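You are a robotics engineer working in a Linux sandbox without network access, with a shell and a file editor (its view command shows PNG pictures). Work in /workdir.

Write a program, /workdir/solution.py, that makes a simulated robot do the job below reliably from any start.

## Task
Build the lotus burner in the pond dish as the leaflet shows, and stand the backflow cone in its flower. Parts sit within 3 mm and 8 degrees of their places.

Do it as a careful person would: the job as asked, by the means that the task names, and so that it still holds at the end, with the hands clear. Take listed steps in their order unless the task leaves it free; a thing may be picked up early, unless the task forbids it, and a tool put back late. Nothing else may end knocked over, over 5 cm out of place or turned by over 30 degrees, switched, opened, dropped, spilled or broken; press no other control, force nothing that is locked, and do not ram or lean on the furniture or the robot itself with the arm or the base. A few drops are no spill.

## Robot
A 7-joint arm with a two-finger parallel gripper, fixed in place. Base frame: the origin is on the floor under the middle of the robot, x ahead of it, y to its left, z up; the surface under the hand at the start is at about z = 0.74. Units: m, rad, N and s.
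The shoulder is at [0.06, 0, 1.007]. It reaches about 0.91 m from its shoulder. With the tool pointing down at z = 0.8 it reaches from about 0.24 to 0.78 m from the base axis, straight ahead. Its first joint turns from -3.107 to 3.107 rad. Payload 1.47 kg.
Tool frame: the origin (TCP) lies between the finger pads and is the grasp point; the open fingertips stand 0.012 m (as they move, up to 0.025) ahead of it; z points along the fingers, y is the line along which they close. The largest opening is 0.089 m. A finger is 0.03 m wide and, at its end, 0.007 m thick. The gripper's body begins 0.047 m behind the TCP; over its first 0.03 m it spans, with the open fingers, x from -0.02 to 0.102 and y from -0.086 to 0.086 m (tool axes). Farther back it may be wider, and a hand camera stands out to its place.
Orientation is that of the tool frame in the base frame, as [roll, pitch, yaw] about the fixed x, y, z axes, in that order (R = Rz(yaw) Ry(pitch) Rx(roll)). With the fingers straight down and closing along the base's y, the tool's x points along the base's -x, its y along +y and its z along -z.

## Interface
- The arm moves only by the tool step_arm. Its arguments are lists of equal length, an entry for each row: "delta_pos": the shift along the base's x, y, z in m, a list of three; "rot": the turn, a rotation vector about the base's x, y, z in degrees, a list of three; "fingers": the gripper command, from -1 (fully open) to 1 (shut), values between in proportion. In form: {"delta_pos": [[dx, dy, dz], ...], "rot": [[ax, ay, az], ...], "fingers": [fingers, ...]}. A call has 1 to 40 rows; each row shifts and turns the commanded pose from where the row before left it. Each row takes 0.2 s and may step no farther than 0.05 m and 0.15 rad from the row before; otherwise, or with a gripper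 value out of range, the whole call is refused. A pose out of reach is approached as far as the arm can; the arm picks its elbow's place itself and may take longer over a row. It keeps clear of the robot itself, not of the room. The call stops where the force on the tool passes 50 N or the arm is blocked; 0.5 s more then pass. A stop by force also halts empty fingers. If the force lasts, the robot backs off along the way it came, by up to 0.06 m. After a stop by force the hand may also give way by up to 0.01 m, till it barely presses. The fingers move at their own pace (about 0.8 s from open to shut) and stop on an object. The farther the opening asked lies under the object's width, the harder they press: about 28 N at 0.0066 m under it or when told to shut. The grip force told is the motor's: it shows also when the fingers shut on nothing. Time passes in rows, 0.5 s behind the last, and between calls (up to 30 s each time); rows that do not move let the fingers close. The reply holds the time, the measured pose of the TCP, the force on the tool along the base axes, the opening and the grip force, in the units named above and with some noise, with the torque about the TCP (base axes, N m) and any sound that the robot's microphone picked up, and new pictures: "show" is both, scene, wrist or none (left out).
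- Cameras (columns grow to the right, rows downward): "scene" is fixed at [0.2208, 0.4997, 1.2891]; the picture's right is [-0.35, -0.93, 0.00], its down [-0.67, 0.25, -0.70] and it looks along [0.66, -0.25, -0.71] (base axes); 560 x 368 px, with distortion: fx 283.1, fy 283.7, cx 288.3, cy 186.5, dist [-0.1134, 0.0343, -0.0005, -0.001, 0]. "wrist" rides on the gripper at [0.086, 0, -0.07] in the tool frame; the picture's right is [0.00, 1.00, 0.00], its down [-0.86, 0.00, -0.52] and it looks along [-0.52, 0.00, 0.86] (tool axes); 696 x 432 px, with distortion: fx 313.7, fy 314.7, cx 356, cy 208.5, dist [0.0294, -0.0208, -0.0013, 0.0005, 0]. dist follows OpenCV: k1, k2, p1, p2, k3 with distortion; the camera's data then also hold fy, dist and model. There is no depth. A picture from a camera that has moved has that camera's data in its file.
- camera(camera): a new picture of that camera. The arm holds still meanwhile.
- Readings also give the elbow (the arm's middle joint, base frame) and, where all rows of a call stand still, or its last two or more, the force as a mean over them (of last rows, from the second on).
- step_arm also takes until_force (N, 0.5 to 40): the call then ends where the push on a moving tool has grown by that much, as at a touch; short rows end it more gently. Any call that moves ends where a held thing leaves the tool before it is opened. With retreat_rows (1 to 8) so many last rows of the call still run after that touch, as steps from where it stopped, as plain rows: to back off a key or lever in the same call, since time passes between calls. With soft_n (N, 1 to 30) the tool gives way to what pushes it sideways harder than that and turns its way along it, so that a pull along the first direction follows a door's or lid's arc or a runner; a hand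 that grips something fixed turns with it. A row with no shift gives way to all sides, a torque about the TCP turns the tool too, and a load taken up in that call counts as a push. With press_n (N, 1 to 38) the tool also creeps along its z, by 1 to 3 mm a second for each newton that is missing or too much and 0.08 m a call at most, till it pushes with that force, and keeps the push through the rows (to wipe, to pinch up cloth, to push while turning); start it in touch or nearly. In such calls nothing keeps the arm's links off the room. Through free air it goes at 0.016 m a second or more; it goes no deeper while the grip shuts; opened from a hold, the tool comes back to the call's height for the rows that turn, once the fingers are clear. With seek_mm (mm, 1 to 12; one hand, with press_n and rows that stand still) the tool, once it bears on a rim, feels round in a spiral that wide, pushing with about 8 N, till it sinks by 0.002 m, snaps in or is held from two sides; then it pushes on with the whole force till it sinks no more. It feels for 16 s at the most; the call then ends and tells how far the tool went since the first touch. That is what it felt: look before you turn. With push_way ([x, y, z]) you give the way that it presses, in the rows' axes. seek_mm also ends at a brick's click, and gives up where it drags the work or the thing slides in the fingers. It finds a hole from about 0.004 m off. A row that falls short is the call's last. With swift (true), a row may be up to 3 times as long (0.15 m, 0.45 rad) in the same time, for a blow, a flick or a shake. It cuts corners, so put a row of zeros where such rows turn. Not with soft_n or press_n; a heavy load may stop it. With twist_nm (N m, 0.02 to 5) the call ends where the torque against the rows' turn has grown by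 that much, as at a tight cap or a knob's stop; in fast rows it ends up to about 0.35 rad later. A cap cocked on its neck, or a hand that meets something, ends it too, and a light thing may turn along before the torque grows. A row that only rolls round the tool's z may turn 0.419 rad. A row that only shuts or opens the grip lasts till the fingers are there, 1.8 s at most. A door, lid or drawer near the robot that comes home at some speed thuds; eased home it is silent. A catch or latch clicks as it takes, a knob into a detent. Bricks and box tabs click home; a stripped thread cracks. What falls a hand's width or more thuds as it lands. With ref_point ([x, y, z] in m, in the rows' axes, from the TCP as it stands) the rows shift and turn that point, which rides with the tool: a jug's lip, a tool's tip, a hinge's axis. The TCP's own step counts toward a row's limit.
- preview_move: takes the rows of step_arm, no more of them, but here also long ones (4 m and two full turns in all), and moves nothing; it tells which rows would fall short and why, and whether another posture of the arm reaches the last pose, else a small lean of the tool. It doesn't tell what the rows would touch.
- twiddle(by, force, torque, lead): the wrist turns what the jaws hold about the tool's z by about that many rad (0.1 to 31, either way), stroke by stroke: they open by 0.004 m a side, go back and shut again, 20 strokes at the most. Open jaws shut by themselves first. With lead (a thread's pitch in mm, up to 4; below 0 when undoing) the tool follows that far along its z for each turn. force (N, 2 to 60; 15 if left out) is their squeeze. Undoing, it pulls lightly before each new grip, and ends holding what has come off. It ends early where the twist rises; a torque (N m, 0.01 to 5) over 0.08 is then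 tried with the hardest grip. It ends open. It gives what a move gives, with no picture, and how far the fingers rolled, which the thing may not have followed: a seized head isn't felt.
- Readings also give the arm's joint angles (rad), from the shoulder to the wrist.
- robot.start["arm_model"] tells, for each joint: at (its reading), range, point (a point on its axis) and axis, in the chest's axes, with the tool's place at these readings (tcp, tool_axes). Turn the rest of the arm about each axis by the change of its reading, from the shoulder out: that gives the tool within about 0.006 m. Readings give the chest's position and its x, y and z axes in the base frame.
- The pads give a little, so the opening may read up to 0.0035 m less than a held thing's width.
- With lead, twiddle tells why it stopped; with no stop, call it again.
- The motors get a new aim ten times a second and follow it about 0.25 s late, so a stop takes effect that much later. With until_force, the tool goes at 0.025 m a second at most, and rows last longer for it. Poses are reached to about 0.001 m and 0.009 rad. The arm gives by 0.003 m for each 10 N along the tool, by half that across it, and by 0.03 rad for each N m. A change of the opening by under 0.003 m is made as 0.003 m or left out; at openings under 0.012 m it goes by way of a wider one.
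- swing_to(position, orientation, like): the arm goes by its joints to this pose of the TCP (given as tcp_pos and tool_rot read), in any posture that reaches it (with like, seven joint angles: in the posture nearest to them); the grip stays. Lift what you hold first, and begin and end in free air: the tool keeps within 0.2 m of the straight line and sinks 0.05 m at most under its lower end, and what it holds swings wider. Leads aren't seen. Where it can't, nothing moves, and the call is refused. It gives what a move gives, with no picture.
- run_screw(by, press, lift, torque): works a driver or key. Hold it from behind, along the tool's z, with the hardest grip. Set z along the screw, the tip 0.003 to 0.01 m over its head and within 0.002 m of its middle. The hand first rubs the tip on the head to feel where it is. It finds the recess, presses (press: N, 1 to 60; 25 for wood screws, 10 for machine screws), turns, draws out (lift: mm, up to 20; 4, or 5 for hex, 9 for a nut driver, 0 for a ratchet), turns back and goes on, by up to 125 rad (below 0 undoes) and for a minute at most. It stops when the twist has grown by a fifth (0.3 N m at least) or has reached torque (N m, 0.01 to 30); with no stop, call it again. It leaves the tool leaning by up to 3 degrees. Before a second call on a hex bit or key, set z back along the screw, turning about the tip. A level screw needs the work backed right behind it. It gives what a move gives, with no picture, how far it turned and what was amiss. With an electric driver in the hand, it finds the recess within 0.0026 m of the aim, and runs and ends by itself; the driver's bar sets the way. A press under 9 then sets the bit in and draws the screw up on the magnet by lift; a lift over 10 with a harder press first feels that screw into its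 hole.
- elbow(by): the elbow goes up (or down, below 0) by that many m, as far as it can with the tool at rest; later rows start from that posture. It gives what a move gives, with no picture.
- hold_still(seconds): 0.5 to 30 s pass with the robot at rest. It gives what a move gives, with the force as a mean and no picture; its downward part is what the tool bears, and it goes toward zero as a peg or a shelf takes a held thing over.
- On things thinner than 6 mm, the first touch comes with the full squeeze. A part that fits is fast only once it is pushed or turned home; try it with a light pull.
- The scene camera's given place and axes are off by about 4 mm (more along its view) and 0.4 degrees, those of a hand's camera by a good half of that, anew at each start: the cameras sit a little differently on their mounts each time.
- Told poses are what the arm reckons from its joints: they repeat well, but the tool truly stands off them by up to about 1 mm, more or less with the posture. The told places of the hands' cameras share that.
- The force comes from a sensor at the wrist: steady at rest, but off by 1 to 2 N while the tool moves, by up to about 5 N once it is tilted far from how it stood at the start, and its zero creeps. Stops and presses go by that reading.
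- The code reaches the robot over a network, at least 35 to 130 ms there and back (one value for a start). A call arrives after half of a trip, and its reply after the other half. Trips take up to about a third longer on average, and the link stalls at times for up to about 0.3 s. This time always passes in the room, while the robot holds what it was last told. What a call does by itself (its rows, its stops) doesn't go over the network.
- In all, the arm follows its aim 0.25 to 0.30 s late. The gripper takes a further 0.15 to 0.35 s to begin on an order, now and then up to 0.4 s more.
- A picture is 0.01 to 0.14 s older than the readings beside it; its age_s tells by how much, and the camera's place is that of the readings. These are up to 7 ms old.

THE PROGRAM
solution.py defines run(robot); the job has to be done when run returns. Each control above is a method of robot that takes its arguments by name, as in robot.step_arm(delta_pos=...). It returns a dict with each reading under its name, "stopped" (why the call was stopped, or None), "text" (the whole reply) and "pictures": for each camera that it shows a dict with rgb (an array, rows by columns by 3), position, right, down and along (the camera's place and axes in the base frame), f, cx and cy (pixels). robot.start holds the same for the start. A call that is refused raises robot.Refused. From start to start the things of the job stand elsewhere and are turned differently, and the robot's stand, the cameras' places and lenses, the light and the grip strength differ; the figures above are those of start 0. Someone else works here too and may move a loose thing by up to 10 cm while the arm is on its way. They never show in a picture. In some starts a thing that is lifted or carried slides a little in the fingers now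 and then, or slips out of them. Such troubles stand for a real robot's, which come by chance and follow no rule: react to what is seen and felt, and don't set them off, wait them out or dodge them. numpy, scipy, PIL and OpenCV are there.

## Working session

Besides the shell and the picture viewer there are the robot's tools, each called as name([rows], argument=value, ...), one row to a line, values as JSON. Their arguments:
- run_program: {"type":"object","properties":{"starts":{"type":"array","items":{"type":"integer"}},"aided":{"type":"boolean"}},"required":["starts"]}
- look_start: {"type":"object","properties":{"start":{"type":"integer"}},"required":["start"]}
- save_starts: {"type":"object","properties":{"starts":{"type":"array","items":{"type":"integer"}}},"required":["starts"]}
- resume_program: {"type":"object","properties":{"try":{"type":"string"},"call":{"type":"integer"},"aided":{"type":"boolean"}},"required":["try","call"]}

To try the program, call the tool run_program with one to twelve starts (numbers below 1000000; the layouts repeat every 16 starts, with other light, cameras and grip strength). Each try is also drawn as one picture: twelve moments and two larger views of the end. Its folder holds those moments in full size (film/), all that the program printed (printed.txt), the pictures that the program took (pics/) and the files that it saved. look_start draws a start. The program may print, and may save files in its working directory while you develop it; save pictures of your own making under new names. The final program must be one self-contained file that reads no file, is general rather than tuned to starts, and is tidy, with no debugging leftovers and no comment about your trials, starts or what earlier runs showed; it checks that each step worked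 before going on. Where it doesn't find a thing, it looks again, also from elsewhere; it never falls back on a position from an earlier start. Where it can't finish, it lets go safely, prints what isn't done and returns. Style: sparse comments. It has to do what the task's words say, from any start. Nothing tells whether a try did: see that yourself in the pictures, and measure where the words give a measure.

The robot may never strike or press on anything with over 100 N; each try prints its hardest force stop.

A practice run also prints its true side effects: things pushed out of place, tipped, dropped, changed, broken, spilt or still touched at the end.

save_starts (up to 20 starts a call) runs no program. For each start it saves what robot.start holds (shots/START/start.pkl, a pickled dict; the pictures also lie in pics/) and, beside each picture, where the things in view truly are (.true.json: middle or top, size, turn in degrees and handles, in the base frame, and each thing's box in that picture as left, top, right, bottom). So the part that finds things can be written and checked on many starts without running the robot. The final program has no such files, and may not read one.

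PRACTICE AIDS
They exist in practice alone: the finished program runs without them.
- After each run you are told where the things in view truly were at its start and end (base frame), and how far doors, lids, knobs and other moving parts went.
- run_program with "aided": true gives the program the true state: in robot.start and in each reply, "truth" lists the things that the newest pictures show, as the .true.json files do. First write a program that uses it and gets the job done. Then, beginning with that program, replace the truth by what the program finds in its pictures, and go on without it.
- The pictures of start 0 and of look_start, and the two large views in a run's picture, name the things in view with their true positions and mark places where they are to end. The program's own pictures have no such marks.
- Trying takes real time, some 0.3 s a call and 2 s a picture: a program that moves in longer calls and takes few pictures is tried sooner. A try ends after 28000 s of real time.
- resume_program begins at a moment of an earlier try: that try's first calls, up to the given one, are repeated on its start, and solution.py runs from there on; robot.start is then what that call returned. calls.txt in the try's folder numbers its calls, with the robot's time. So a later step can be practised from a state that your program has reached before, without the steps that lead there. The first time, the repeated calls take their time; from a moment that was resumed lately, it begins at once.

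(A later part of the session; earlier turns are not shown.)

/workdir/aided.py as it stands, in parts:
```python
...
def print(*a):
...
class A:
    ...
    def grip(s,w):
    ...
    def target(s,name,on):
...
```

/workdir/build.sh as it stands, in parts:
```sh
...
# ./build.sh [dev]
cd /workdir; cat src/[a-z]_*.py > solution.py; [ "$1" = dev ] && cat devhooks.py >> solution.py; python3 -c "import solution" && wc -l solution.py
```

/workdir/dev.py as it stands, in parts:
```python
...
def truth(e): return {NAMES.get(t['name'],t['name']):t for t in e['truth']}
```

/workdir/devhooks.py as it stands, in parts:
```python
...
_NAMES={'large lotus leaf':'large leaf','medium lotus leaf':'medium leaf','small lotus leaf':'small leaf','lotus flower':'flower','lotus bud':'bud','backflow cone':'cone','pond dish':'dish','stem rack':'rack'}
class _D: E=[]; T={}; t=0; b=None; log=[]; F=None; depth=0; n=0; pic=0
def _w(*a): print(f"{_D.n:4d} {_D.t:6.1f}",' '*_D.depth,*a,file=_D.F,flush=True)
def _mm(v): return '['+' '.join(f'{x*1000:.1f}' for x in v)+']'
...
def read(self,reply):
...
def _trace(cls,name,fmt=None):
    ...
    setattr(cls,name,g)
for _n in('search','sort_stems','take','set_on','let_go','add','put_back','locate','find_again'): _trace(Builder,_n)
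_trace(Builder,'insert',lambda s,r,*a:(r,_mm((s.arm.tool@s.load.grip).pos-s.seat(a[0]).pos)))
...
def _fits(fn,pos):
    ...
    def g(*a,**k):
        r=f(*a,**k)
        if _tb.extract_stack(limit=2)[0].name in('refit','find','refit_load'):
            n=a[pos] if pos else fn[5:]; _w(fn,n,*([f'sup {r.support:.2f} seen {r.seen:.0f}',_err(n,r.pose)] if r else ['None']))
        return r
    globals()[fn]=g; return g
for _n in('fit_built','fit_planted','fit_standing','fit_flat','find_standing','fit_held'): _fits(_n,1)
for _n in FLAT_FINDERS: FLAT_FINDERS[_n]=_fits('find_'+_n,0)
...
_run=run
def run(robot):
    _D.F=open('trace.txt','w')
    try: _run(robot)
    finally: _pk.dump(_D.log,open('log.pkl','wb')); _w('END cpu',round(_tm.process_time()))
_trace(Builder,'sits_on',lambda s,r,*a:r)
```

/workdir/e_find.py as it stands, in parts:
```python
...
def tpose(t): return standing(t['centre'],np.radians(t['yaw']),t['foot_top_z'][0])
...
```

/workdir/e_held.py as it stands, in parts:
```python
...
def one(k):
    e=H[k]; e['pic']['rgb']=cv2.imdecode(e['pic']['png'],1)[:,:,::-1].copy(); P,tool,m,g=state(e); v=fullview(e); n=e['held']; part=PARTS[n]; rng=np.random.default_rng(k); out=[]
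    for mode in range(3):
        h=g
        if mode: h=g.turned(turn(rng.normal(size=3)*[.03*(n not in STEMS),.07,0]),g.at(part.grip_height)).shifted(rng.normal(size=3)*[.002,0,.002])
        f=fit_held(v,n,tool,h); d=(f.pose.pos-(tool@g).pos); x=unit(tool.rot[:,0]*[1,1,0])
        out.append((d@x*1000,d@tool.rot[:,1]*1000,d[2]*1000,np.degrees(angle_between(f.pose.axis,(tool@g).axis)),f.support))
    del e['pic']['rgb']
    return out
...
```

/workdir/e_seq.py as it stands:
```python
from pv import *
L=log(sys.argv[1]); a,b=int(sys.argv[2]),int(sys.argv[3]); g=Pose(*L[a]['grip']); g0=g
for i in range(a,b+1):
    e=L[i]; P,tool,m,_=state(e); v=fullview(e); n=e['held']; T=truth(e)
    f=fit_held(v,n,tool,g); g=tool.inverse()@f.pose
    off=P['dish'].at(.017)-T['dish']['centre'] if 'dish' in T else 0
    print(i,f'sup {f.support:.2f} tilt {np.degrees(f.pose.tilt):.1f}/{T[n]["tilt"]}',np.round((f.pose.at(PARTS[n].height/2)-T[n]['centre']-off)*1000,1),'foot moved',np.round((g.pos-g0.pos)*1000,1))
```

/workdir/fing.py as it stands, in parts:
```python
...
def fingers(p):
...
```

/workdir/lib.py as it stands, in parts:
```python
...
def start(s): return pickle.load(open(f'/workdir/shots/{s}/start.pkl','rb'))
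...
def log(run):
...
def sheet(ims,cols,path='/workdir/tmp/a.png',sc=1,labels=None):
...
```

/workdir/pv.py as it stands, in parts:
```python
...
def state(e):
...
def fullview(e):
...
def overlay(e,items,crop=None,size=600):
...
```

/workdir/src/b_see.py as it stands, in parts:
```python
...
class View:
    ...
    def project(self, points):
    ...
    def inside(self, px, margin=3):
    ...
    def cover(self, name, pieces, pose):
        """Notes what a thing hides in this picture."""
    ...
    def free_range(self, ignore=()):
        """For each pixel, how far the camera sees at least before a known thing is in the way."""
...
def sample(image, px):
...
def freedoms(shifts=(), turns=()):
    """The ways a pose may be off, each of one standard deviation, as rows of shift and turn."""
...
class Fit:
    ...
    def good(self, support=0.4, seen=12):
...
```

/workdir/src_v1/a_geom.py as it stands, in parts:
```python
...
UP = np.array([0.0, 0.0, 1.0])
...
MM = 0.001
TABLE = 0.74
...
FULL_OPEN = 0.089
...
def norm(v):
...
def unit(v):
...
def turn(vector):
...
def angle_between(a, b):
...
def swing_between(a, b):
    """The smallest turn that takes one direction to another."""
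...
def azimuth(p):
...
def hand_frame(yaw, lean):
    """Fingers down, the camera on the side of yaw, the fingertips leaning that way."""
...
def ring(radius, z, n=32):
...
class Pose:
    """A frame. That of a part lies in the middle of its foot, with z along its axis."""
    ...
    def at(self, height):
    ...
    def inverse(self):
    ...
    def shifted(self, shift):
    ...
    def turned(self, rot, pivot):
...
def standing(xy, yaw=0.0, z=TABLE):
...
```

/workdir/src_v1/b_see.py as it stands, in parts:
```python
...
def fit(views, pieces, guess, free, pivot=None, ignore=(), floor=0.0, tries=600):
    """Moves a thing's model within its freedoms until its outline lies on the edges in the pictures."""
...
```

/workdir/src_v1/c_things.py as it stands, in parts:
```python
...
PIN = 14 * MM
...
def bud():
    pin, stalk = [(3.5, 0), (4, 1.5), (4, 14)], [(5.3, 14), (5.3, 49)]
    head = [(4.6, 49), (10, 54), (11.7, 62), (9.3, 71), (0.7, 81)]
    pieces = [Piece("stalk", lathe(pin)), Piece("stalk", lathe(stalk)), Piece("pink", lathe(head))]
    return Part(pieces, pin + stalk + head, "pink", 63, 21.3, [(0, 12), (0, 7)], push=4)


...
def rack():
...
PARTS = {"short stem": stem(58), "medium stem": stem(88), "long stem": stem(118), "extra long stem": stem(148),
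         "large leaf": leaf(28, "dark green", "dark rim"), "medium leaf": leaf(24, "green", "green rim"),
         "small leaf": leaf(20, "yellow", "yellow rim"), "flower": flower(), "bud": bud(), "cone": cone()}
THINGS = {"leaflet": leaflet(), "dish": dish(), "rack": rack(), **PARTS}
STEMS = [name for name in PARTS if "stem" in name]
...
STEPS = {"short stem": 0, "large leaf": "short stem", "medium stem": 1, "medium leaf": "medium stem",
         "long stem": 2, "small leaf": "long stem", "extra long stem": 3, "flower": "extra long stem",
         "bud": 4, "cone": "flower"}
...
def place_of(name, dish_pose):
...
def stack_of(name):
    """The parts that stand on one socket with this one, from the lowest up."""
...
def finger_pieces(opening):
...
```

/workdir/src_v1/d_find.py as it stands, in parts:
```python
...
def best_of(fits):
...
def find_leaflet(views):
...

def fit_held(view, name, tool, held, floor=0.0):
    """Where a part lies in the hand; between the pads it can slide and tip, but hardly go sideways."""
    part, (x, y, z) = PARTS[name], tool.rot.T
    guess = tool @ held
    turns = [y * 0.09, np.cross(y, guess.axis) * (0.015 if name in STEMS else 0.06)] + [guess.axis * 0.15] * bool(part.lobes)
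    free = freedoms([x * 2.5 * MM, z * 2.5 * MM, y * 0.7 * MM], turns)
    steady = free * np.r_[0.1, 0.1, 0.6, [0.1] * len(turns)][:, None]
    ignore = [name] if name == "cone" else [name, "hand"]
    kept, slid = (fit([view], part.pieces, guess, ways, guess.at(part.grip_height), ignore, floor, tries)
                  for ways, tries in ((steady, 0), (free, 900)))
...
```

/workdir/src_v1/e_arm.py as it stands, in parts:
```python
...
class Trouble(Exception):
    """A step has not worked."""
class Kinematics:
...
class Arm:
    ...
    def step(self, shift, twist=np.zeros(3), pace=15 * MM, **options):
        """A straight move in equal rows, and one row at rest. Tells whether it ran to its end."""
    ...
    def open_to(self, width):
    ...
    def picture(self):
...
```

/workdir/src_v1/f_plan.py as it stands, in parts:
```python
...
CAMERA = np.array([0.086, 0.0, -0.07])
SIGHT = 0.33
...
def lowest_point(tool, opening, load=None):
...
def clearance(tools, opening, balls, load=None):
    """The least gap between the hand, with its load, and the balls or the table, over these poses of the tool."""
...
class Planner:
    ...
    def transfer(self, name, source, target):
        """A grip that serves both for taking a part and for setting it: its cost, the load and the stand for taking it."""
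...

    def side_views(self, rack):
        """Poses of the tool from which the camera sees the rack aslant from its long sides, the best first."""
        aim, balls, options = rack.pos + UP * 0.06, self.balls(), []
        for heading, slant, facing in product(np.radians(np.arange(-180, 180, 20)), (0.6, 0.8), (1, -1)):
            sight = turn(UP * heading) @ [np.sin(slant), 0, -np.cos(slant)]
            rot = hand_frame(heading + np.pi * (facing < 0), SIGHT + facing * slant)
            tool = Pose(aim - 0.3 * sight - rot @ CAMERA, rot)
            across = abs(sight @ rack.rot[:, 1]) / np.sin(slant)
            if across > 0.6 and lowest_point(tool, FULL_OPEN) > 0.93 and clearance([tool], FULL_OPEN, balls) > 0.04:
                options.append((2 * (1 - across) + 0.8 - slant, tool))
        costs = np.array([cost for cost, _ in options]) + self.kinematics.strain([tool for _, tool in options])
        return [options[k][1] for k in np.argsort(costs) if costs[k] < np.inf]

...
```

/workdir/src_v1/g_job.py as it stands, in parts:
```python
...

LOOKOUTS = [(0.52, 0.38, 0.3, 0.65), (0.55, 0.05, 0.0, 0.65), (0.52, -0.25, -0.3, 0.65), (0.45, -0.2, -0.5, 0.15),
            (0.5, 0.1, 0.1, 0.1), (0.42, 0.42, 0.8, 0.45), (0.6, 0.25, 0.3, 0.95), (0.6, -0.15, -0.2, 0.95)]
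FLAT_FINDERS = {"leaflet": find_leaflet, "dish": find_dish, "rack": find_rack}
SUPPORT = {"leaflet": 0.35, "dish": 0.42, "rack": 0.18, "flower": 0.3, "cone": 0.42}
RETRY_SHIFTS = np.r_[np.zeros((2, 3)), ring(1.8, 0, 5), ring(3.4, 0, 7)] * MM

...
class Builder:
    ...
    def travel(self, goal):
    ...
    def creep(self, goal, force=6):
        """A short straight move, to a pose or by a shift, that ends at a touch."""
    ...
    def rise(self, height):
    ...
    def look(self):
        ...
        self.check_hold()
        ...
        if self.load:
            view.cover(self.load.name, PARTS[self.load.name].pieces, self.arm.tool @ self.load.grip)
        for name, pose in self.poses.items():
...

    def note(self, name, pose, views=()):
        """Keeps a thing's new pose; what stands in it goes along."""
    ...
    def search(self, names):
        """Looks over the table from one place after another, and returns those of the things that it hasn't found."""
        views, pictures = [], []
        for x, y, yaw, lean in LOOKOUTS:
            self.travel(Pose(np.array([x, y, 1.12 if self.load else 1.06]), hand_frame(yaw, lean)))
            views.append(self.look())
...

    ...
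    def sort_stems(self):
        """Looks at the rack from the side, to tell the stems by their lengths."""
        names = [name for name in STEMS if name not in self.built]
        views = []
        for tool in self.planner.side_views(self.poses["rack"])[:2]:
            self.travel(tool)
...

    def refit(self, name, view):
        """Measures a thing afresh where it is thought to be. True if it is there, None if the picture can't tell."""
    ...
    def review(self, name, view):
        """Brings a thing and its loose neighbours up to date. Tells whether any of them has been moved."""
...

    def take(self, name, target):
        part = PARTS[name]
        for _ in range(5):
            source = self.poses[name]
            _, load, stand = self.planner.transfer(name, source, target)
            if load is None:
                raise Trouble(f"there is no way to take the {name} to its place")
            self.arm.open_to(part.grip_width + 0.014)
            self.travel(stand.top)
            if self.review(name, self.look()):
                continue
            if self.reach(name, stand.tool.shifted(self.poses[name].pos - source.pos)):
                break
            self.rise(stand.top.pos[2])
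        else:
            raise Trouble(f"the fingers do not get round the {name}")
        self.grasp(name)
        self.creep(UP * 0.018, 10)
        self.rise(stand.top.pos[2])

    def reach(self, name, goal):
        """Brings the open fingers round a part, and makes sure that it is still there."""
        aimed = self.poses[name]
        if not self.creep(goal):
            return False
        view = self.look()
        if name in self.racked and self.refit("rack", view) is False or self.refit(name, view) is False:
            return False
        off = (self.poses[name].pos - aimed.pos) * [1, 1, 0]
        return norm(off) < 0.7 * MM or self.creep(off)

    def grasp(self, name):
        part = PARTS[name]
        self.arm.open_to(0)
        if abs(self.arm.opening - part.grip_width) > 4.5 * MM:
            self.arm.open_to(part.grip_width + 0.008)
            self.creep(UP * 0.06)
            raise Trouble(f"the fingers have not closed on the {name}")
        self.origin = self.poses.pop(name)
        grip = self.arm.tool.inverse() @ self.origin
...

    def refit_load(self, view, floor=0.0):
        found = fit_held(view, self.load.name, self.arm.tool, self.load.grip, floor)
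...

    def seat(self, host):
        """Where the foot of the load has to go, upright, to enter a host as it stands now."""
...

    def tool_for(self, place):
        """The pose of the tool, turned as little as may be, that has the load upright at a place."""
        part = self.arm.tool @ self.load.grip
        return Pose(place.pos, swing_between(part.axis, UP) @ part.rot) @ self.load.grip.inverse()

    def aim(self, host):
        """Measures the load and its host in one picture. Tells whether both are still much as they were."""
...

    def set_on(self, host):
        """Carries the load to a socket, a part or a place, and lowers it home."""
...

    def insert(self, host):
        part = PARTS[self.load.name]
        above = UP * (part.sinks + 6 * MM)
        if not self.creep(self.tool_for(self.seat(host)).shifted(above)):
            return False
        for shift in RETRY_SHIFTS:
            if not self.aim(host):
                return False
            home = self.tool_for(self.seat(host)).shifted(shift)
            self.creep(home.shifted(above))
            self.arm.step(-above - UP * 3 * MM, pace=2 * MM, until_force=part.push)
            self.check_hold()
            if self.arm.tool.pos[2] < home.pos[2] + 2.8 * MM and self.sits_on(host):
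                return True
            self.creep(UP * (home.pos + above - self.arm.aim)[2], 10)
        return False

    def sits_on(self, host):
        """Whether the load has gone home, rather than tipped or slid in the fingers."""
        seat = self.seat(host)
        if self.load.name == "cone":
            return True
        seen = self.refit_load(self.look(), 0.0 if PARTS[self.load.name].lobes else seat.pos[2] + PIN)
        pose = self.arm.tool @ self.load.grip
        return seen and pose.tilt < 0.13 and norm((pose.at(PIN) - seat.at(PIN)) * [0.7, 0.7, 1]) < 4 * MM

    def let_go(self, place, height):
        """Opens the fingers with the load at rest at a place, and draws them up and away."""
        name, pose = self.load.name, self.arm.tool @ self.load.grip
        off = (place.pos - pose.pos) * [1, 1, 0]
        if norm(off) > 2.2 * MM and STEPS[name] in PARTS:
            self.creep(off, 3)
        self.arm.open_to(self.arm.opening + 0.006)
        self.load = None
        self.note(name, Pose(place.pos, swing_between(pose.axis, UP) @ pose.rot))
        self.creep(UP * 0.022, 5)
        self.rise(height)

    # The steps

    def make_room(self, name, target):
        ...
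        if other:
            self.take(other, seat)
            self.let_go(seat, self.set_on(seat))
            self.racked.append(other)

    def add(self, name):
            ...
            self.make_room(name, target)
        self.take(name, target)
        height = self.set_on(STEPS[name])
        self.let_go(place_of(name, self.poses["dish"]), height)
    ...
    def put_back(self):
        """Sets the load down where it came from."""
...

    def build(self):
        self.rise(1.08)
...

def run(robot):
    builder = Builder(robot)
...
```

```bash
cd /workdir && export OMP_NUM_THREADS=1 OPENBLAS_NUM_THREADS=1; python3 - <<'E'
def sub(p,a,b):
    s=open(p).read(); assert s.count(a)==1,(p,a,s.count(a)); open(p,'w').write(s.replace(a,b))
sub('src/c_things.py','(10, 54), (11.7, 62), (9.3, 71)','(10, 54), (11.1, 62), (9.3, 71)')
s=open('src/d_find.py').read(); s=s[:s.index('def fit_held')]+'''def fit_in_pads(view, name, tool, guess, shifts, pivot, scale=1.0, floor=0.0, tries=900):
    """Between the pads a part can tip, but hardly roll."""
    part, y = PARTS[name], tool.rot[:, 1]
    turns = [y * 0.09, np.cross(y, guess.axis) * (0.015 if name in STEMS else 0.06)] + [guess.axis * 0.15] * bool(part.lobes)
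    ignore = [name] if name == "cone" else [name, "hand"]
    return fit([view], part.pieces, guess, freedoms(shifts, np.array(turns) * scale), guess.at(pivot), ignore, floor, tries)


def fit_held(view, name, tool, guess, floor=0.0, margin=0.015):
    """Where a part lies in the hand: as it did, unless a slide explains the picture better by some margin."""
    height, (x, y, z) = PARTS[name].grip_height, tool.rot.T
    slides = np.array([2.5 * x, 2.5 * z, 0.7 * y]) * MM
    kept = fit_in_pads(view, name, tool, guess, slides * [[0.1], [0.1], [0.6]], height, 0.1, floor, 0)
    slid = fit_in_pads(view, name, tool, guess, slides, height, 1, floor)
    if angle_between(slid.pose.axis, guess.axis) > 0.08 or slid.support < 0.3:
        slid = best_of([slid, fit_in_pads(view, name, tool, slid.pose, slides * 1.3, height, 1.3, floor, 1500)])
    gain = slid.support - kept.support
    return slid if gain > 0.06 or (gain > margin and norm(slid.pose.pos - kept.pose.pos) > 1.2 * MM) else kept


def fit_bearing(view, name, tool, guess, level):
    """A held part whose foot bears on a rim. The rim's level tells how far off the foot is."""
    sight, y = guess.pos - view.camera.pos, tool.rot[:, 1]
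    foot = guess.pos + sight * (level - guess.pos[2]) / sight[2]
    guess = Pose(foot, swing_between(guess.axis, unit(guess.at(PARTS[name].grip_height) - foot)) @ guess.rot)
    return fit_in_pads(view, name, tool, guess, np.array([3 * np.cross(y, UP), 1.2 * y, 0.6 * UP]) * MM, 0, tries=1500)
'''
open('src/d_find.py','w').write(s)

sub('src/f_plan.py','''    def side_views(self, rack):
        """Poses of the tool from which the camera sees the rack aslant from its long sides, the best first."""
        aim, balls, options = rack.pos + UP * 0.06, self.balls(), []
        for heading, slant, facing in product(np.radians(np.arange(-180, 180, 20)), (0.6, 0.8), (1, -1)):
            sight = turn(UP * heading) @ [np.sin(slant), 0, -np.cos(slant)]
            rot = hand_frame(heading + np.pi * (facing < 0), SIGHT + facing * slant)
            tool = Pose(aim - 0.3 * sight - rot @ CAMERA, rot)
            across = abs(sight @ rack.rot[:, 1]) / np.sin(slant)
            if across > 0.6 and lowest_point(tool, FULL_OPEN) > 0.93 and clearance([tool], FULL_OPEN, balls) > 0.04:
                options.append((2 * (1 - across) + 0.8 - slant, tool))
        costs''','''    def viewpoints(self, aim, distance, slants, preference):
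        """Poses of the tool from which the camera looks at a point, the best first. The preference rates a line of sight."""
        balls, options = self.balls(), []
        for heading, slant, facing in product(np.radians(np.arange(-180, 180, 20)), slants, (1, -1)):
            sight = turn(UP * heading) @ [np.sin(slant), 0, -np.cos(slant)]
            rot = hand_frame(heading + np.pi * (facing < 0), SIGHT + facing * slant)
            tool = Pose(aim - distance * sight - rot @ CAMERA, rot)
            if lowest_point(tool, FULL_OPEN) > aim[2] + 0.4 * distance and clearance([tool], FULL_OPEN, balls) > 0.04:
                options.append((-preference(sight), tool))
        costs''')

p='src/g_job.py'
sub(p,'''RETRY_SHIFTS = np.r_[np.zeros((2, 3)), ring(1.8, 0, 5), ring(3.4, 0, 7)] * MM''','''RETRY_SHIFTS = np.r_[np.zeros((3, 3)), ring(1.8, 0, 4), ring(3.2, 0, 6)] * MM''')
sub(p,'''        views, pictures = [], []
        for x, y''','''        views, pictures = [], []
        self.rise(1.03)
        for x, y''')
sub(p,'''        views = []
        for tool in self.planner.side_views(self.poses["rack"])[:2]:''','''        rack, views = self.poses["rack"], []
        for tool in self.planner.viewpoints(rack.at(0.06), 0.3, (0.6, 0.8), lambda sight: 3 * abs(sight @ rack.rot[:, 1]))[:2]:''')
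s=open(p).read()
a=s.index('    def take(self'); b=s.index('    def grasp(self')
s=s[:a]+'''    def take(self, name, target):
        """Closes the fingers on a part in a grip that serves for the target. Returns the height of the way out."""
        part = PARTS[name]
        for _ in range(5):
            seen = self.poses[name]
            source = standing(seen.at(part.grip_height), z=seen.pos[2])
            _, load, stand = self.planner.transfer(name, source, target)
            if load is None:
                raise Trouble(f"there is no way to take the {name} to its place")
            self.arm.open_to(part.grip_width + 0.014)
            self.travel(stand.top)
            if not self.review(name, self.look()) and self.reach(name, seen, stand):
                self.grasp(name)
                return stand.top.pos[2]
            self.rise(stand.top.pos[2])
        raise Trouble(f"the fingers do not get round the {name}")

    def reach(self, name, seen, stand):
        """Lowers the open fingers round a part, looking just before they come to its level and once they are there."""
        part = PARTS[name]

        def goal():
            return stand.tool.shifted((self.poses[name].at(part.grip_height) - seen.at(part.grip_height)) * [1, 1, 0])

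        top = max(seen.at(part.height)[2], seen.at(part.grip_height)[2] + part.radius * np.sin(seen.tilt))
        for height in (min(stand.lift, top + 6 * MM - lowest_point(stand.tool, self.arm.opening)), 0):
            if not self.creep(goal().shifted(UP * height)):
                return False
            view = self.look()
            if name in self.racked and self.refit("rack", view) is False or self.refit(name, view) is False:
                return False
        off = (goal().pos - self.arm.aim) * [1, 1, 0]
        return norm(off) < 0.7 * MM or self.creep(off)

    def lift(self, height):
        self.creep(UP * 0.018, 10)
        self.rise(height)

'''+s[b:]
a=s.index('    def refit_load(self'); b=s.index('    def seat(self')
s=s[:a]+'''    def note_load(self, view, found):
        if found.good(0.22, 10):
            self.load.grip = self.arm.tool.inverse() @ found.pose
            view.cover(self.load.name, PARTS[self.load.name].pieces, found.pose)
        return found.good(0.22, 10)

    @property
    def held(self):
        return self.arm.tool @ self.load.grip

'''+s[b:]
s=s.replace('''        part = self.arm.tool @ self.load.grip
        return Pose(place.pos, swing_between(part.axis, UP) @ part.rot) @ self.load.grip.inverse()''','''        return Pose(place.pos, swing_between(self.held.axis, UP) @ self.held.rot) @ self.load.grip.inverse()''')
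s=s.replace('''PARTS[self.load.name].pieces, self.arm.tool @ self.load.grip)''','''PARTS[self.load.name].pieces, self.held)''')
a=s.index('    def aim(self'); b=s.index('    def set_on(self')
s=s[:a]+'''    def aim(self, host, margin=0.015):
        """Measures the load and its host in one picture. Tells whether both are still much as they were."""
        view, before = self.look(), self.seat(host)
        self.note_load(view, fit_held(view, self.load.name, self.arm.tool, self.held, margin=margin))
        if not isinstance(host, Pose):
            if self.review("dish", view):
                return False
            if host in PARTS:
                self.refit(host, view)
        return norm(self.seat(host).pos - before.pos) < 0.012 and self.held.tilt < 0.12

'''+s[b:]
a=s.index('    def insert(self'); b=s.index('    # The steps')
s=s[:a]+'''    def insert(self, host):
        part = PARTS[self.load.name]
        above = UP * (part.sinks + 6 * MM)
        if not self.creep(self.tool_for(self.seat(host)).shifted(above)):
            return False
        for attempt, shift in enumerate(RETRY_SHIFTS):
            if not self.aim(host, 0.06 if attempt else 0.015):
                return False
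            home = self.tool_for(self.seat(host)).shifted(shift)
            self.creep(home.shifted(above))
            self.arm.step(-above - UP * 3 * MM, pace=2 * MM, until_force=part.push)
            if self.gone_home(self.seat(host)):
                return True
            self.creep(UP * (home.pos + above - self.arm.aim)[2], 10)
        return False

    def gone_home(self, seat):
        """Looks whether the load is on its seat, rather than on the rim or tipped in the fingers."""
        view, name = self.look(), self.load.name
        part, short = PARTS[name], self.held.pos[2] - seat.pos[2]
        if short > 2.8 * MM:
            if abs(short - part.sinks) < 4 * MM:
                self.note_load(view, fit_bearing(view, name, self.arm.tool, self.held, seat.pos[2] + part.sinks - 0.5 * MM))
            return False
        if name == "cone":
            return True
        floor = 0.0 if part.lobes else seat.pos[2] + PIN - 2 * MM
        seen = self.note_load(view, fit_held(view, name, self.arm.tool, self.held, floor, 0.06))
        return seen and self.held.tilt < 0.13 and norm((self.held.at(PIN) - seat.at(PIN)) * [0.7, 0.7, 1]) < 4 * MM

    def let_go(self, place, height):
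        """Opens the fingers with the load at rest at a place, and draws them up and away."""
        name, upright = self.load.name, self.tool_for(place)
        if STEPS[name] in PARTS and norm((place.pos - self.held.pos)[:2]) > 1.8 * MM:
            self.creep(Pose(np.r_[upright.pos[:2], self.arm.aim[2]], upright.rot), 3)
        pose = upright @ self.load.grip
        self.arm.open_to(self.arm.opening + 0.006)
        self.load = None
        self.note(name, pose)
        self.creep(UP * 0.022, 5)
        self.rise(height)

'''+s[b:]
s=s.replace('''            self.take(other, seat)
''','''            self.lift(self.take(other, seat))
''').replace('''        self.take(name, target)
        height''','''        self.lift(self.take(name, target))
        height''')
a=s.index('    def build(self')
s=s[:a]+'''    def inspect(self):
        """Looks down on the burner. Returns the parts that stand off their places; those that are gone are forgotten."""
        dish = self.poses["dish"]
        for tool in self.planner.viewpoints(dish.at(0.1), 0.3, (0.05, 0.25), lambda sight: -10 * sight[2])[:1]:
            self.travel(tool)
        view = self.look()
        self.review("dish", view)
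        for name in [name for name in self.built if name not in STEMS]:
            if self.refit(name, view) is False:
                self.built.remove(name)
                del self.poses[name]
        offsets = {name: self.poses[name].at(0.02) - place_of(name, self.poses["dish"]).at(0.02) for name in self.built}
        return [name for name, off in offsets.items() if name not in (*STEMS, "cone") and norm(off[:2]) > 2.4 * MM]

    def straighten(self, name):
        """Centres a part whose stem leans in its socket."""
        place = place_of(name, self.poses["dish"])
        self.let_go(place, self.take(name, place))
        self.built.append(name)
        for other in stack_of(name):
            self.note(other, Pose(place_of(other, self.poses["dish"]).pos, swing_between(self.poses[other].axis, UP) @ self.poses[other].rot))

    def survey(self):
        self.rise(1.08)
        pos = np.array([0.45, np.clip(self.arm.tool.pos[1], -0.2, 0.2), 1.08])
        self.travel(Pose(pos, hand_frame(azimuth(pos), 0.0)))
        missing = self.search([name for name in THINGS if name not in STEMS])
        if "dish" in missing or "rack" in missing:
            raise Trouble("the dish or the rack is nowhere to be seen")

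    def build(self):
        self.survey()
        for name in STEPS:
            for tries_left in range(3, -1, -1):
                try:
                    self.add(name)
                    break
                except Trouble as trouble:
                    print(f"Trouble: {trouble}.")
                    if self.load:
                        self.put_back()
                    if not tries_left:
                        raise
        for _ in range(3):
            leaning = self.inspect()
            if not leaning:
                break
            for name in leaning:
                self.straighten(name)


'''+s[s.index('def run(robot)'):]
open(p,'w').write(s)
p='devhooks.py'
sub(p,"'put_back','locate','find_again')","'put_back','locate','find_again','straighten')")
sub(p,"in('refit','find','refit_load')","in('refit','find','aim','gone_home')")
sub(p,"'find_standing','fit_held')","'find_standing','fit_held','fit_bearing')")
sub(p,"_trace(Builder,'sits_on',lambda s,r,*a:r)","_trace(Builder,'gone_home',lambda s,r,*a:r)\n_trace(Builder,'inspect',lambda s,r,*a:(r,{k:_mm((s.poses[k].at(.02)-place_of(k,s.poses['dish']).at(.02))[:2]) for k in s.built if k not in STEMS}))")
sub('e_held.py','fit_held(v,n,tool,h)','fit_held(v,n,tool,tool@h)')
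sub('e_seq.py','fit_held(v,n,tool,g)','fit_held(v,n,tool,tool@g)')
E
./build.sh dev; python3 e_held.py bud,stem
cat > e_home.py <<'E'
"""replay the seated check on logged pictures where the held part is at depth"""
from pv import *
for d in sorted(sum([glob.glob(f'runs/{b}_start*') for b in sys.argv[1].split(',')],[])):
    L=log(d[5:]); o=[]
    for i,e in enumerate(L):
        n=e['held']; T=truth(e)
        if not n or n=='cone' or n not in T: continue
        P,tool,m,g=state(e); seat=place_of(n,P['dish']); h=tool@g
        if norm(h.pos-seat.pos)>.005: continue
        v=fullview(e); f=fit_held(v,n,tool,h,0 if PARTS[n].lobes else seat.pos[2]+PIN-.002,.06)
        off=norm((f.pose.at(PIN)-seat.at(PIN))*[.7,.7,1])*1000; ok=f.good(.22,10) and f.pose.tilt<.13 and off<4
        if not ok or T[n]['tilt']>3 or off>2.5: o.append(f"{i} {n} ok={ok} sup {f.support:.2f} tilt {np.degrees(f.pose.tilt):.1f}/{T[n]['tilt']} off {off:.1f}")
    print(d[5:],o)
E
python3 e_home.py 013,015
```

```text
1428 solution.py
bud    null n24 mean [ 0.19 -0.04 -0.02] sd [0.37 0.74 0.25] horiz p50/90/max [0.5 1.4 2. ] tilt [0.5 1.5 3.6] sup min/med [0.45 0.52]
bud    pert n48 mean [ 0.25 -0.1  -0.21] sd [0.75 0.82 0.41] horiz p50/90/max [0.7 1.9 2.9] tilt [1.1 2.5 4.4] sup min/med [0.43 0.52]
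   worst [('015_start3', 85, np.float64(2.9)), ('015_start10', 56, np.float64(2.5)), ('015_start3', 86, np.float64(2.4)), ('013_start11', 52, np.float64(1.8))]
stem   null n88 mean [-0.1  -0.   -0.09] sd [0.53 0.38 0.59] horiz p50/90/max [0.4 0.9 2.5] tilt [0.1 0.5 2.6] sup min/med [0.31 0.54]
stem   pert n176 mean [-0.09 -0.03 -0.24] sd [0.67 0.45 0.93] horiz p50/90/max [0.6 1.2 2.6] tilt [0.5 1.7 4. ] sup min/med [0.34 0.54]
   worst [('015_start1', 8, np.float64(2.6)), ('013_start4', 19, np.float64(2.0)), ('015_start4', 52, np.float64(1.8)), ('013_start0', 7, np.float64(1.6))]
013_start0 []
013_start11 []
013_start3 []
013_start4 []
015_start1 []
015_start10 []
015_start11 []
015_start13 []
015_start3 ['38 medium stem ok=True sup 0.39 tilt 4.4/4 off 1.5']
015_start4 []
```

save_starts(starts=[100,101,102,103,104,105,106,107,108,109,110,111])

```text
shots/100: start.pkl, pics/000_scene.true.json, pics/000_wrist.true.json
shots/101: start.pkl, pics/000_scene.true.json, pics/000_wrist.true.json
shots/102: start.pkl, pics/000_scene.true.json, pics/000_wrist.true.json
shots/103: start.pkl, pics/000_scene.true.json, pics/000_wrist.true.json
shots/104: start.pkl, pics/000_scene.true.json, pics/000_wrist.true.json
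shots/105: start.pkl, pics/000_scene.true.json, pics/000_wrist.true.json
shots/106: start.pkl, pics/000_scene.true.json, pics/000_wrist.true.json
shots/107: start.pkl, pics/000_scene.true.json, pics/000_wrist.true.json
shots/108: start.pkl, pics/000_scene.true.json, pics/000_wrist.true.json
shots/109: start.pkl, pics/000_scene.true.json, pics/000_wrist.true.json
shots/110: start.pkl, pics/000_scene.true.json, pics/000_wrist.true.json
shots/111: start.pkl, pics/000_scene.true.json, pics/000_wrist.true.json
```

```bash
cd /workdir && export OMP_NUM_THREADS=1 OPENBLAS_NUM_THREADS=1; cat > tmp/lf.py <<'E'
import sys; sys.path.insert(0,'/workdir')
from pv import *
import json
L=log('015_start4'); m=state(L[5])[2]; V=[view(e,m) for e in L[:3]]; f=find_leaflet(V); T={}
for e in L[:7]: T.update(truth(e))
print(f.pose.pos,np.degrees(np.arctan2(f.pose.rot[1,0],f.pose.rot[0,0])),T['leaflet'])
sheet([overlay(L[i],[('leaflet',f.pose,(255,0,0))]) for i in(0,1,5,6)],2,'tmp/a.png',1)
for s in range(100,112):
    for c in('scene','wrist'):
        t=[t for t in json.load(open(f'shots/{s}/pics/000_{c}.true.json')) if t['name']=='leaflet'] if isinstance(json.load(open(f'shots/{s}/pics/000_{c}.true.json')),list) else None
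        if t: print(s,s%16,t[0]['centre'],t[0]['yaw']); break
E
python3 tmp/lf.py
```

```text
[0.86261966 0.40416846 0.74      ] -72.71147349707623 {'name': 'leaflet', 'centre': [0.9, 0.481, 0.873], 'size': [0.42, 0.193, 0.265], 'yaw': -106.0, 'tilt': 0, 'foot_top_z': [0.74, 1.005]}
```

View /workdir/tmp/a.png

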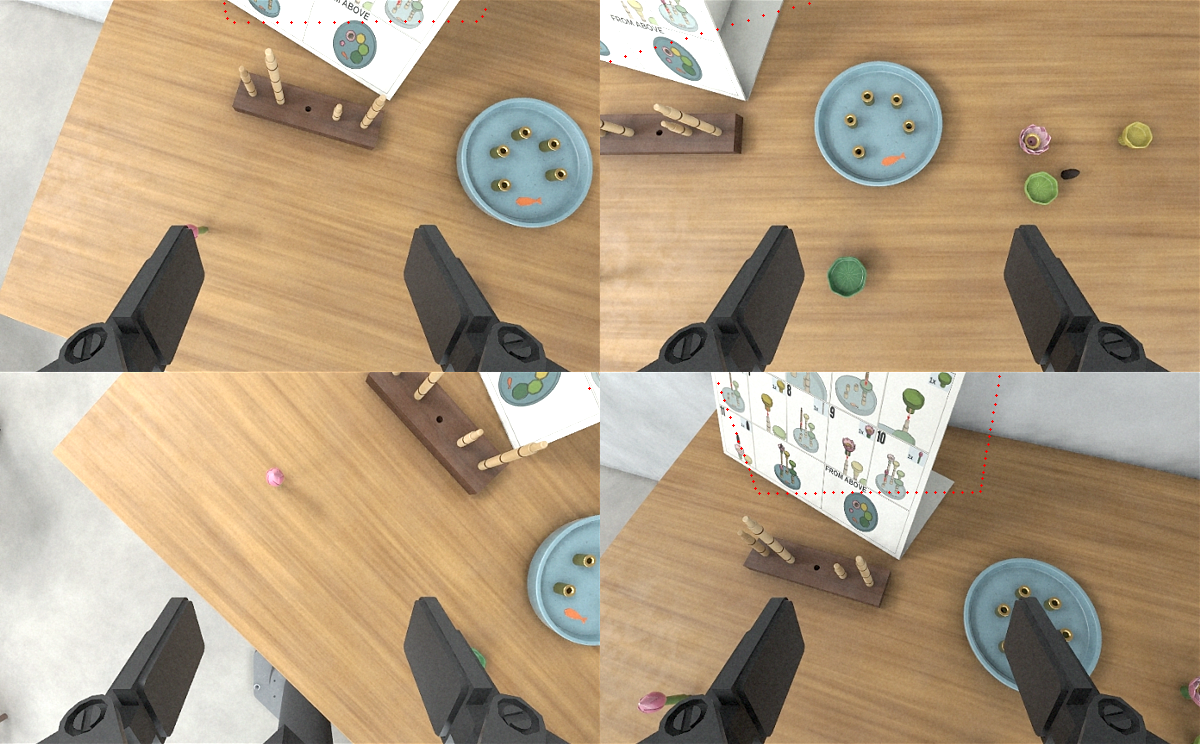

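```bash
cd /workdir && export OMP_NUM_THREADS=1 OPENBLAS_NUM_THREADS=1; cat > tmp/lf2.py <<'E'
import sys; sys.path.insert(0,'/workdir')
from pv import *
import lib
done={}
for d in sorted(glob.glob('runs/*_start*/log.pkl'),reverse=True):
    run=d.split('/')[1]; s=int(run.split('start')[1])%16
    if s in done or run[:3]<'009' or run[:3] in('012','014'): continue
    L=log(run); T={}
    for e in L: T.update(truth(e))
    t=tpose(T['leaflet']); t=Pose(t.place([0,-.0965,0]),t.rot); back=turn([-np.pi/6,0,0])
    X,Z=np.meshgrid(np.linspace(-.21,.21,400),np.linspace(.3,0,286)); P=t.place(np.dstack([X,0*X,Z]).reshape(-1,3)@back.T); best=np.zeros(len(P)); im=np.zeros((len(P),3),np.uint8); nrm=t.rot@back@[0,-1,0]
    for e in L:
        v=View(e['pic']); v.cover('hand',finger_pieces(e['opening']),Pose(e['pos'],e['rot']))
        c=v.project(t.place(back@[0,0,.1]))
        px=v.project(P); loc=(P-v.camera.pos)@v.camera.axis; ok=v.inside(px)&(loc>.05)
        if ok.mean()<.1: continue
        q=px.reshape(286,400,2); ok&=(sample(v.free_range(),q).ravel()>1)
        g=ok*np.abs(unit(P-v.camera.pos)@nrm)/np.maximum(loc,.2); w=g>best*1.15; best[w]=g[w]; im[w]=sample(e['pic']['rgb'],q).reshape(-1,3)[w]
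    done[s]=im.reshape(286,400,3)
sheet([done[k] for k in sorted(done)],4,'tmp/a.png',1,sorted(done))
E
python3 tmp/lf2.py
```

```text
(no output)
```

View /workdir/tmp/a.png

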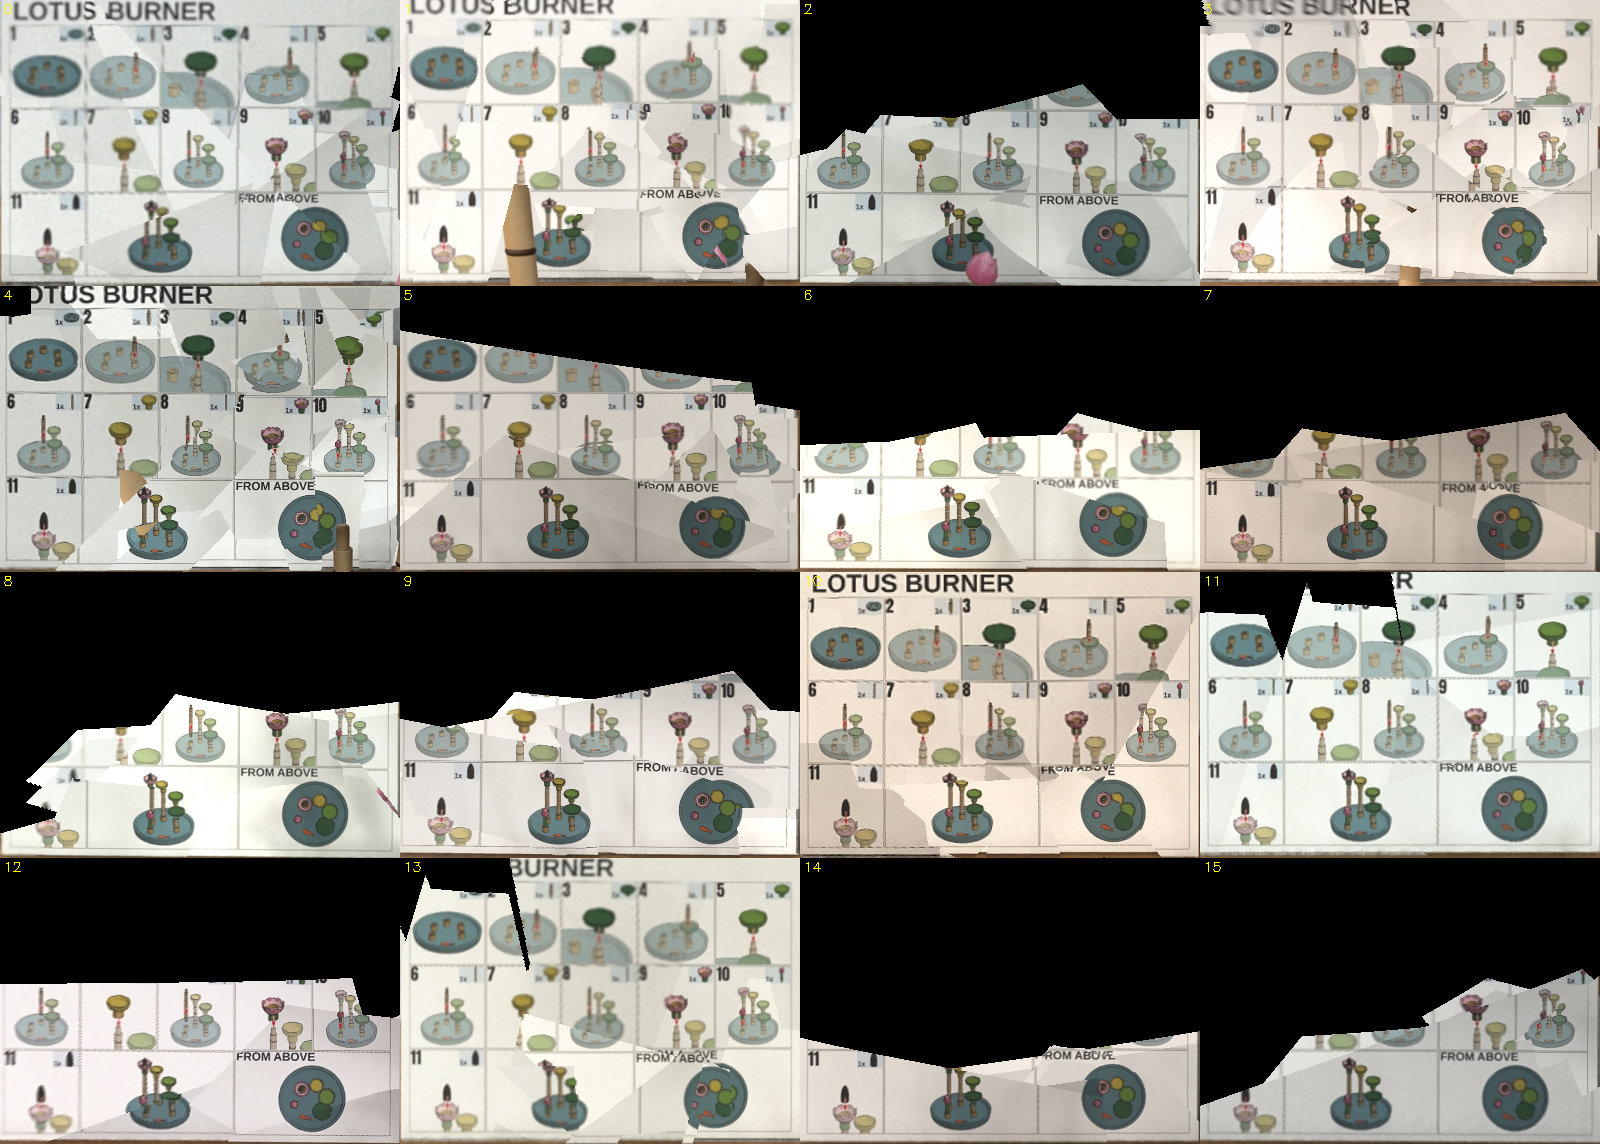

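```bash
cd /workdir && export OMP_NUM_THREADS=1 OPENBLAS_NUM_THREADS=1; python3 - <<'E'
def sub(p,a,b):
    s=open(p).read(); assert s.count(a)==1,(p,a,s.count(a)); open(p,'w').write(s.replace(a,b))
sub('src/g_job.py','''(0.52, -0.25, -0.3, 0.65), (0.45, -0.2, -0.5, 0.15),
            (0.5, 0.1, 0.1, 0.1), (0.42, 0.42, 0.8, 0.45), (0.6, 0.25, 0.3, 0.95), (0.6, -0.15, -0.2, 0.95)]''','''(0.52, -0.25, -0.3, 0.65), (0.6, 0.25, 0.3, 0.95),
            (0.42, 0.42, 0.8, 0.45), (0.5, 0.1, 0.1, 0.1), (0.45, -0.2, -0.5, 0.15), (0.6, -0.15, -0.2, 0.95)]''')
sub('src/g_job.py','"leaflet": 0.35','"leaflet": 0.5')
sub('devhooks.py','''    try: _run(robot)
''','''    _D.mode=next((m for k,m in _MODES if norm(np.array(robot.start['tcp_pos'])-k)<4e-4),''); _w('mode',_D.mode)
    try: (_drop if _D.mode=='drop' else _run)(robot)
''')
open('devhooks.py','a').write('''
_step=Arm.step
def step(self,shift,*a,**k):
    b=_D.b
    if _D.mode=='aim' and k.get('pace')==2*MM and b.load.name not in _D.hit:
        _D.hit.append(b.load.name); rng=np.random.default_rng(_D.n); h=b.held
        d=unit(h.pos-self.tool.place(CAMERA)); d=d/norm(d[:2])*.0045*rng.choice([-1,1]); d[2]=np.clip(d[2],-.0035,.0035); _w('INJECT',_mm(d))
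        b.load.grip=self.tool.inverse()@h.shifted(d); _step(self,-d)
    return _step(self,shift,*a,**k)
Arm.step=step; _D.hit=[]
_lg=Builder.let_go
def let_go(self,place,height):
    if _D.mode=='lean' and self.load.name in('flower','small leaf') and self.load.name not in _D.hit:
        _D.hit.append(self.load.name); place=place.shifted(unit(place.pos-self.poses['dish'].at(place.pos[2]-TABLE))*(.008 if self.load.name=='flower' else .006)); _w('INJECT lean')
    return _lg(self,place,height)
Builder.let_go=let_go
def _drop(robot):
    b=Builder(robot); b.survey(); b.sort_stems(); rng=np.random.default_rng(_D.n+int(robot.start['tcp_pos'][0]*1e4)); at={}
    G=np.array([(x,y) for x in np.arange(.36,.72,.02) for y in np.arange(-.35,.5,.02) if .42<np.hypot(x,y)<.7])
    for name in ['bud','cone','flower','small leaf','medium leaf','large leaf','long stem','extra long stem','medium stem','short stem']:
        try:
            b.lift(b.take(name,b.poses[name])); B=b.planner.balls(); gap=np.array([norm(B[::7,:2]-g).min() for g in G]); xy=G[np.argmax(np.minimum(gap,.13)+rng.random(len(G))*.01)]
            h=b.held; t=b.arm.tool.turned(turn(UP*(azimuth(xy)-azimuth(h.pos))),h.pos).shifted(np.r_[xy,TABLE+rng.uniform(.04,.14)]-h.pos)
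            b.travel(t); b.arm.open_to(b.arm.opening+.01); b.load=None; b.arm.open_to(.089); b.look(); b.rise(1.0); b.look()
            if name in _D.T: at[name]=np.array(_D.T[name]['centre']); b.poses[name]=standing(at[name],z=TABLE-PARTS[name].height+.04); _w('DROP',name,_D.T[name],_mm(xy))
        except Trouble as e:
            _w('EXC drop',e)
            if b.load: b.arm.open_to(.089); b.load=None
            b.rise(1.03)
    for x,y,yaw,lean in LOOKOUTS:
        b.travel(Pose(np.array([x,y,1.06]),hand_frame(yaw,lean))); b.look()
        at.update({n:np.array(t['centre']) for n,t in _D.T.items() if n in PARTS})
    for name,c in at.items():
        for side in(1,-1):
            for t in b.planner.viewpoints(c,.24,(.35,),lambda s:side*3*s[1])[:1]:
                try: b.travel(t); b.look()
                except Trouble: pass
''')
E
cat > modes.py <<'E'
import sys,pickle
M=[(pickle.load(open(f'shots/{s}/start.pkl','rb'))['tcp_pos'],a.split('=')[0]) for a in sys.argv[1:] for s in a.split('=')[1].split(',')]
open('devmodes.py','w').write(f'_MODES={[(list(map(float,k)),m) for k,m in M]}\n')
E
python3 modes.py lean=105 aim=106,107 drop=108,109,110,111; cat devmodes.py; python3 -c "
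import pickle
print([list(pickle.load(open(f'shots/{s}/start.pkl','rb'))['tcp_pos']) for s in range(100,105)])"
sed -i 's/cat devhooks.py >>/cat devhooks.py devmodes.py >>/' build.sh; sed -i 's/^class _D: E=/class _D: mode=""; E=/' devhooks.py; ./build.sh dev
cat > tmp/vp.py <<'E'
import sys; sys.path.insert(0,'/workdir')
from pv import *
import lib
for run in ['015_start1','015_start3','015_start4','015_start10','015_start13']:
    L=log(run); P=state(L[-1])[0]; pl=Planner(Kinematics(lib.start(100)),P); v=pl.viewpoints(P['dish'].at(.1),.3,(.05,.25),lambda s:-10*s[2]); rack=P['rack']
    pl=Planner(pl.kinematics,{k:P[k] for k in('dish','rack','leaflet')}); w=pl.viewpoints(rack.at(0.06), 0.3, (0.6, 0.8), lambda sight: 3 * abs(sight @ rack.rot[:, 1])); o=Planner(pl.kinematics,pl.poses)
    print(len(v),v[0].pos.round(3),len(w),[(t.pos.round(2),round(abs(unit(rack.at(.06)-t.place(CAMERA))@rack.rot[:,1]),2)) for t in w[:2]])
E
python3 tmp/vp.py
```

```text
_MODES=[([0.4591, -0.0563, 1.04], 'lean'), ([0.4164, -0.2817, 1.0609], 'aim'), ([0.3935, 0.0314, 1.0731], 'aim'), ([0.3689, -0.2885, 1.0899], 'drop'), ([0.4672, -0.2591, 1.0094], 'drop'), ([0.3885, -0.0352, 1.0785], 'drop'), ([0.4521, -0.0982, 1.0358], 'drop')]
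[[0.5006, -0.0076, 1.0735], [0.4564, 0.077, 1.0268], [0.4644, -0.175, 1.0638], [0.4459, -0.1226, 1.01], [0.4053, -0.3478, 1.0589]]
1467 solution.py
53 [0.539 0.171 1.049] 12 [(array([0.49, 0.53, 0.99]), np.float64(0.72)), (array([0.48, 0.5 , 0.99]), np.float64(0.68))]
50 [0.539 0.192 1.049] 12 [(array([0.51, 0.47, 0.99]), np.float64(0.72)), (array([0.52, 0.51, 0.99]), np.float64(0.68))]
32 [0.658 0.092 1.049] 8 [(array([0.59, 0.47, 0.99]), np.float64(0.67)), (array([0.59, 0.43, 0.99]), np.float64(0.72))]
48 [0.589 0.128 1.049] 14 [(array([0.51, 0.4 , 0.99]), np.float64(0.72)), (array([0.52, 0.43, 0.99]), np.float64(0.65))]
47 [0.58  0.215 1.049] 13 [(array([0.43, 0.51, 0.99]), np.float64(0.71)), (array([0.44, 0.55, 0.99]), np.float64(0.7))]
```

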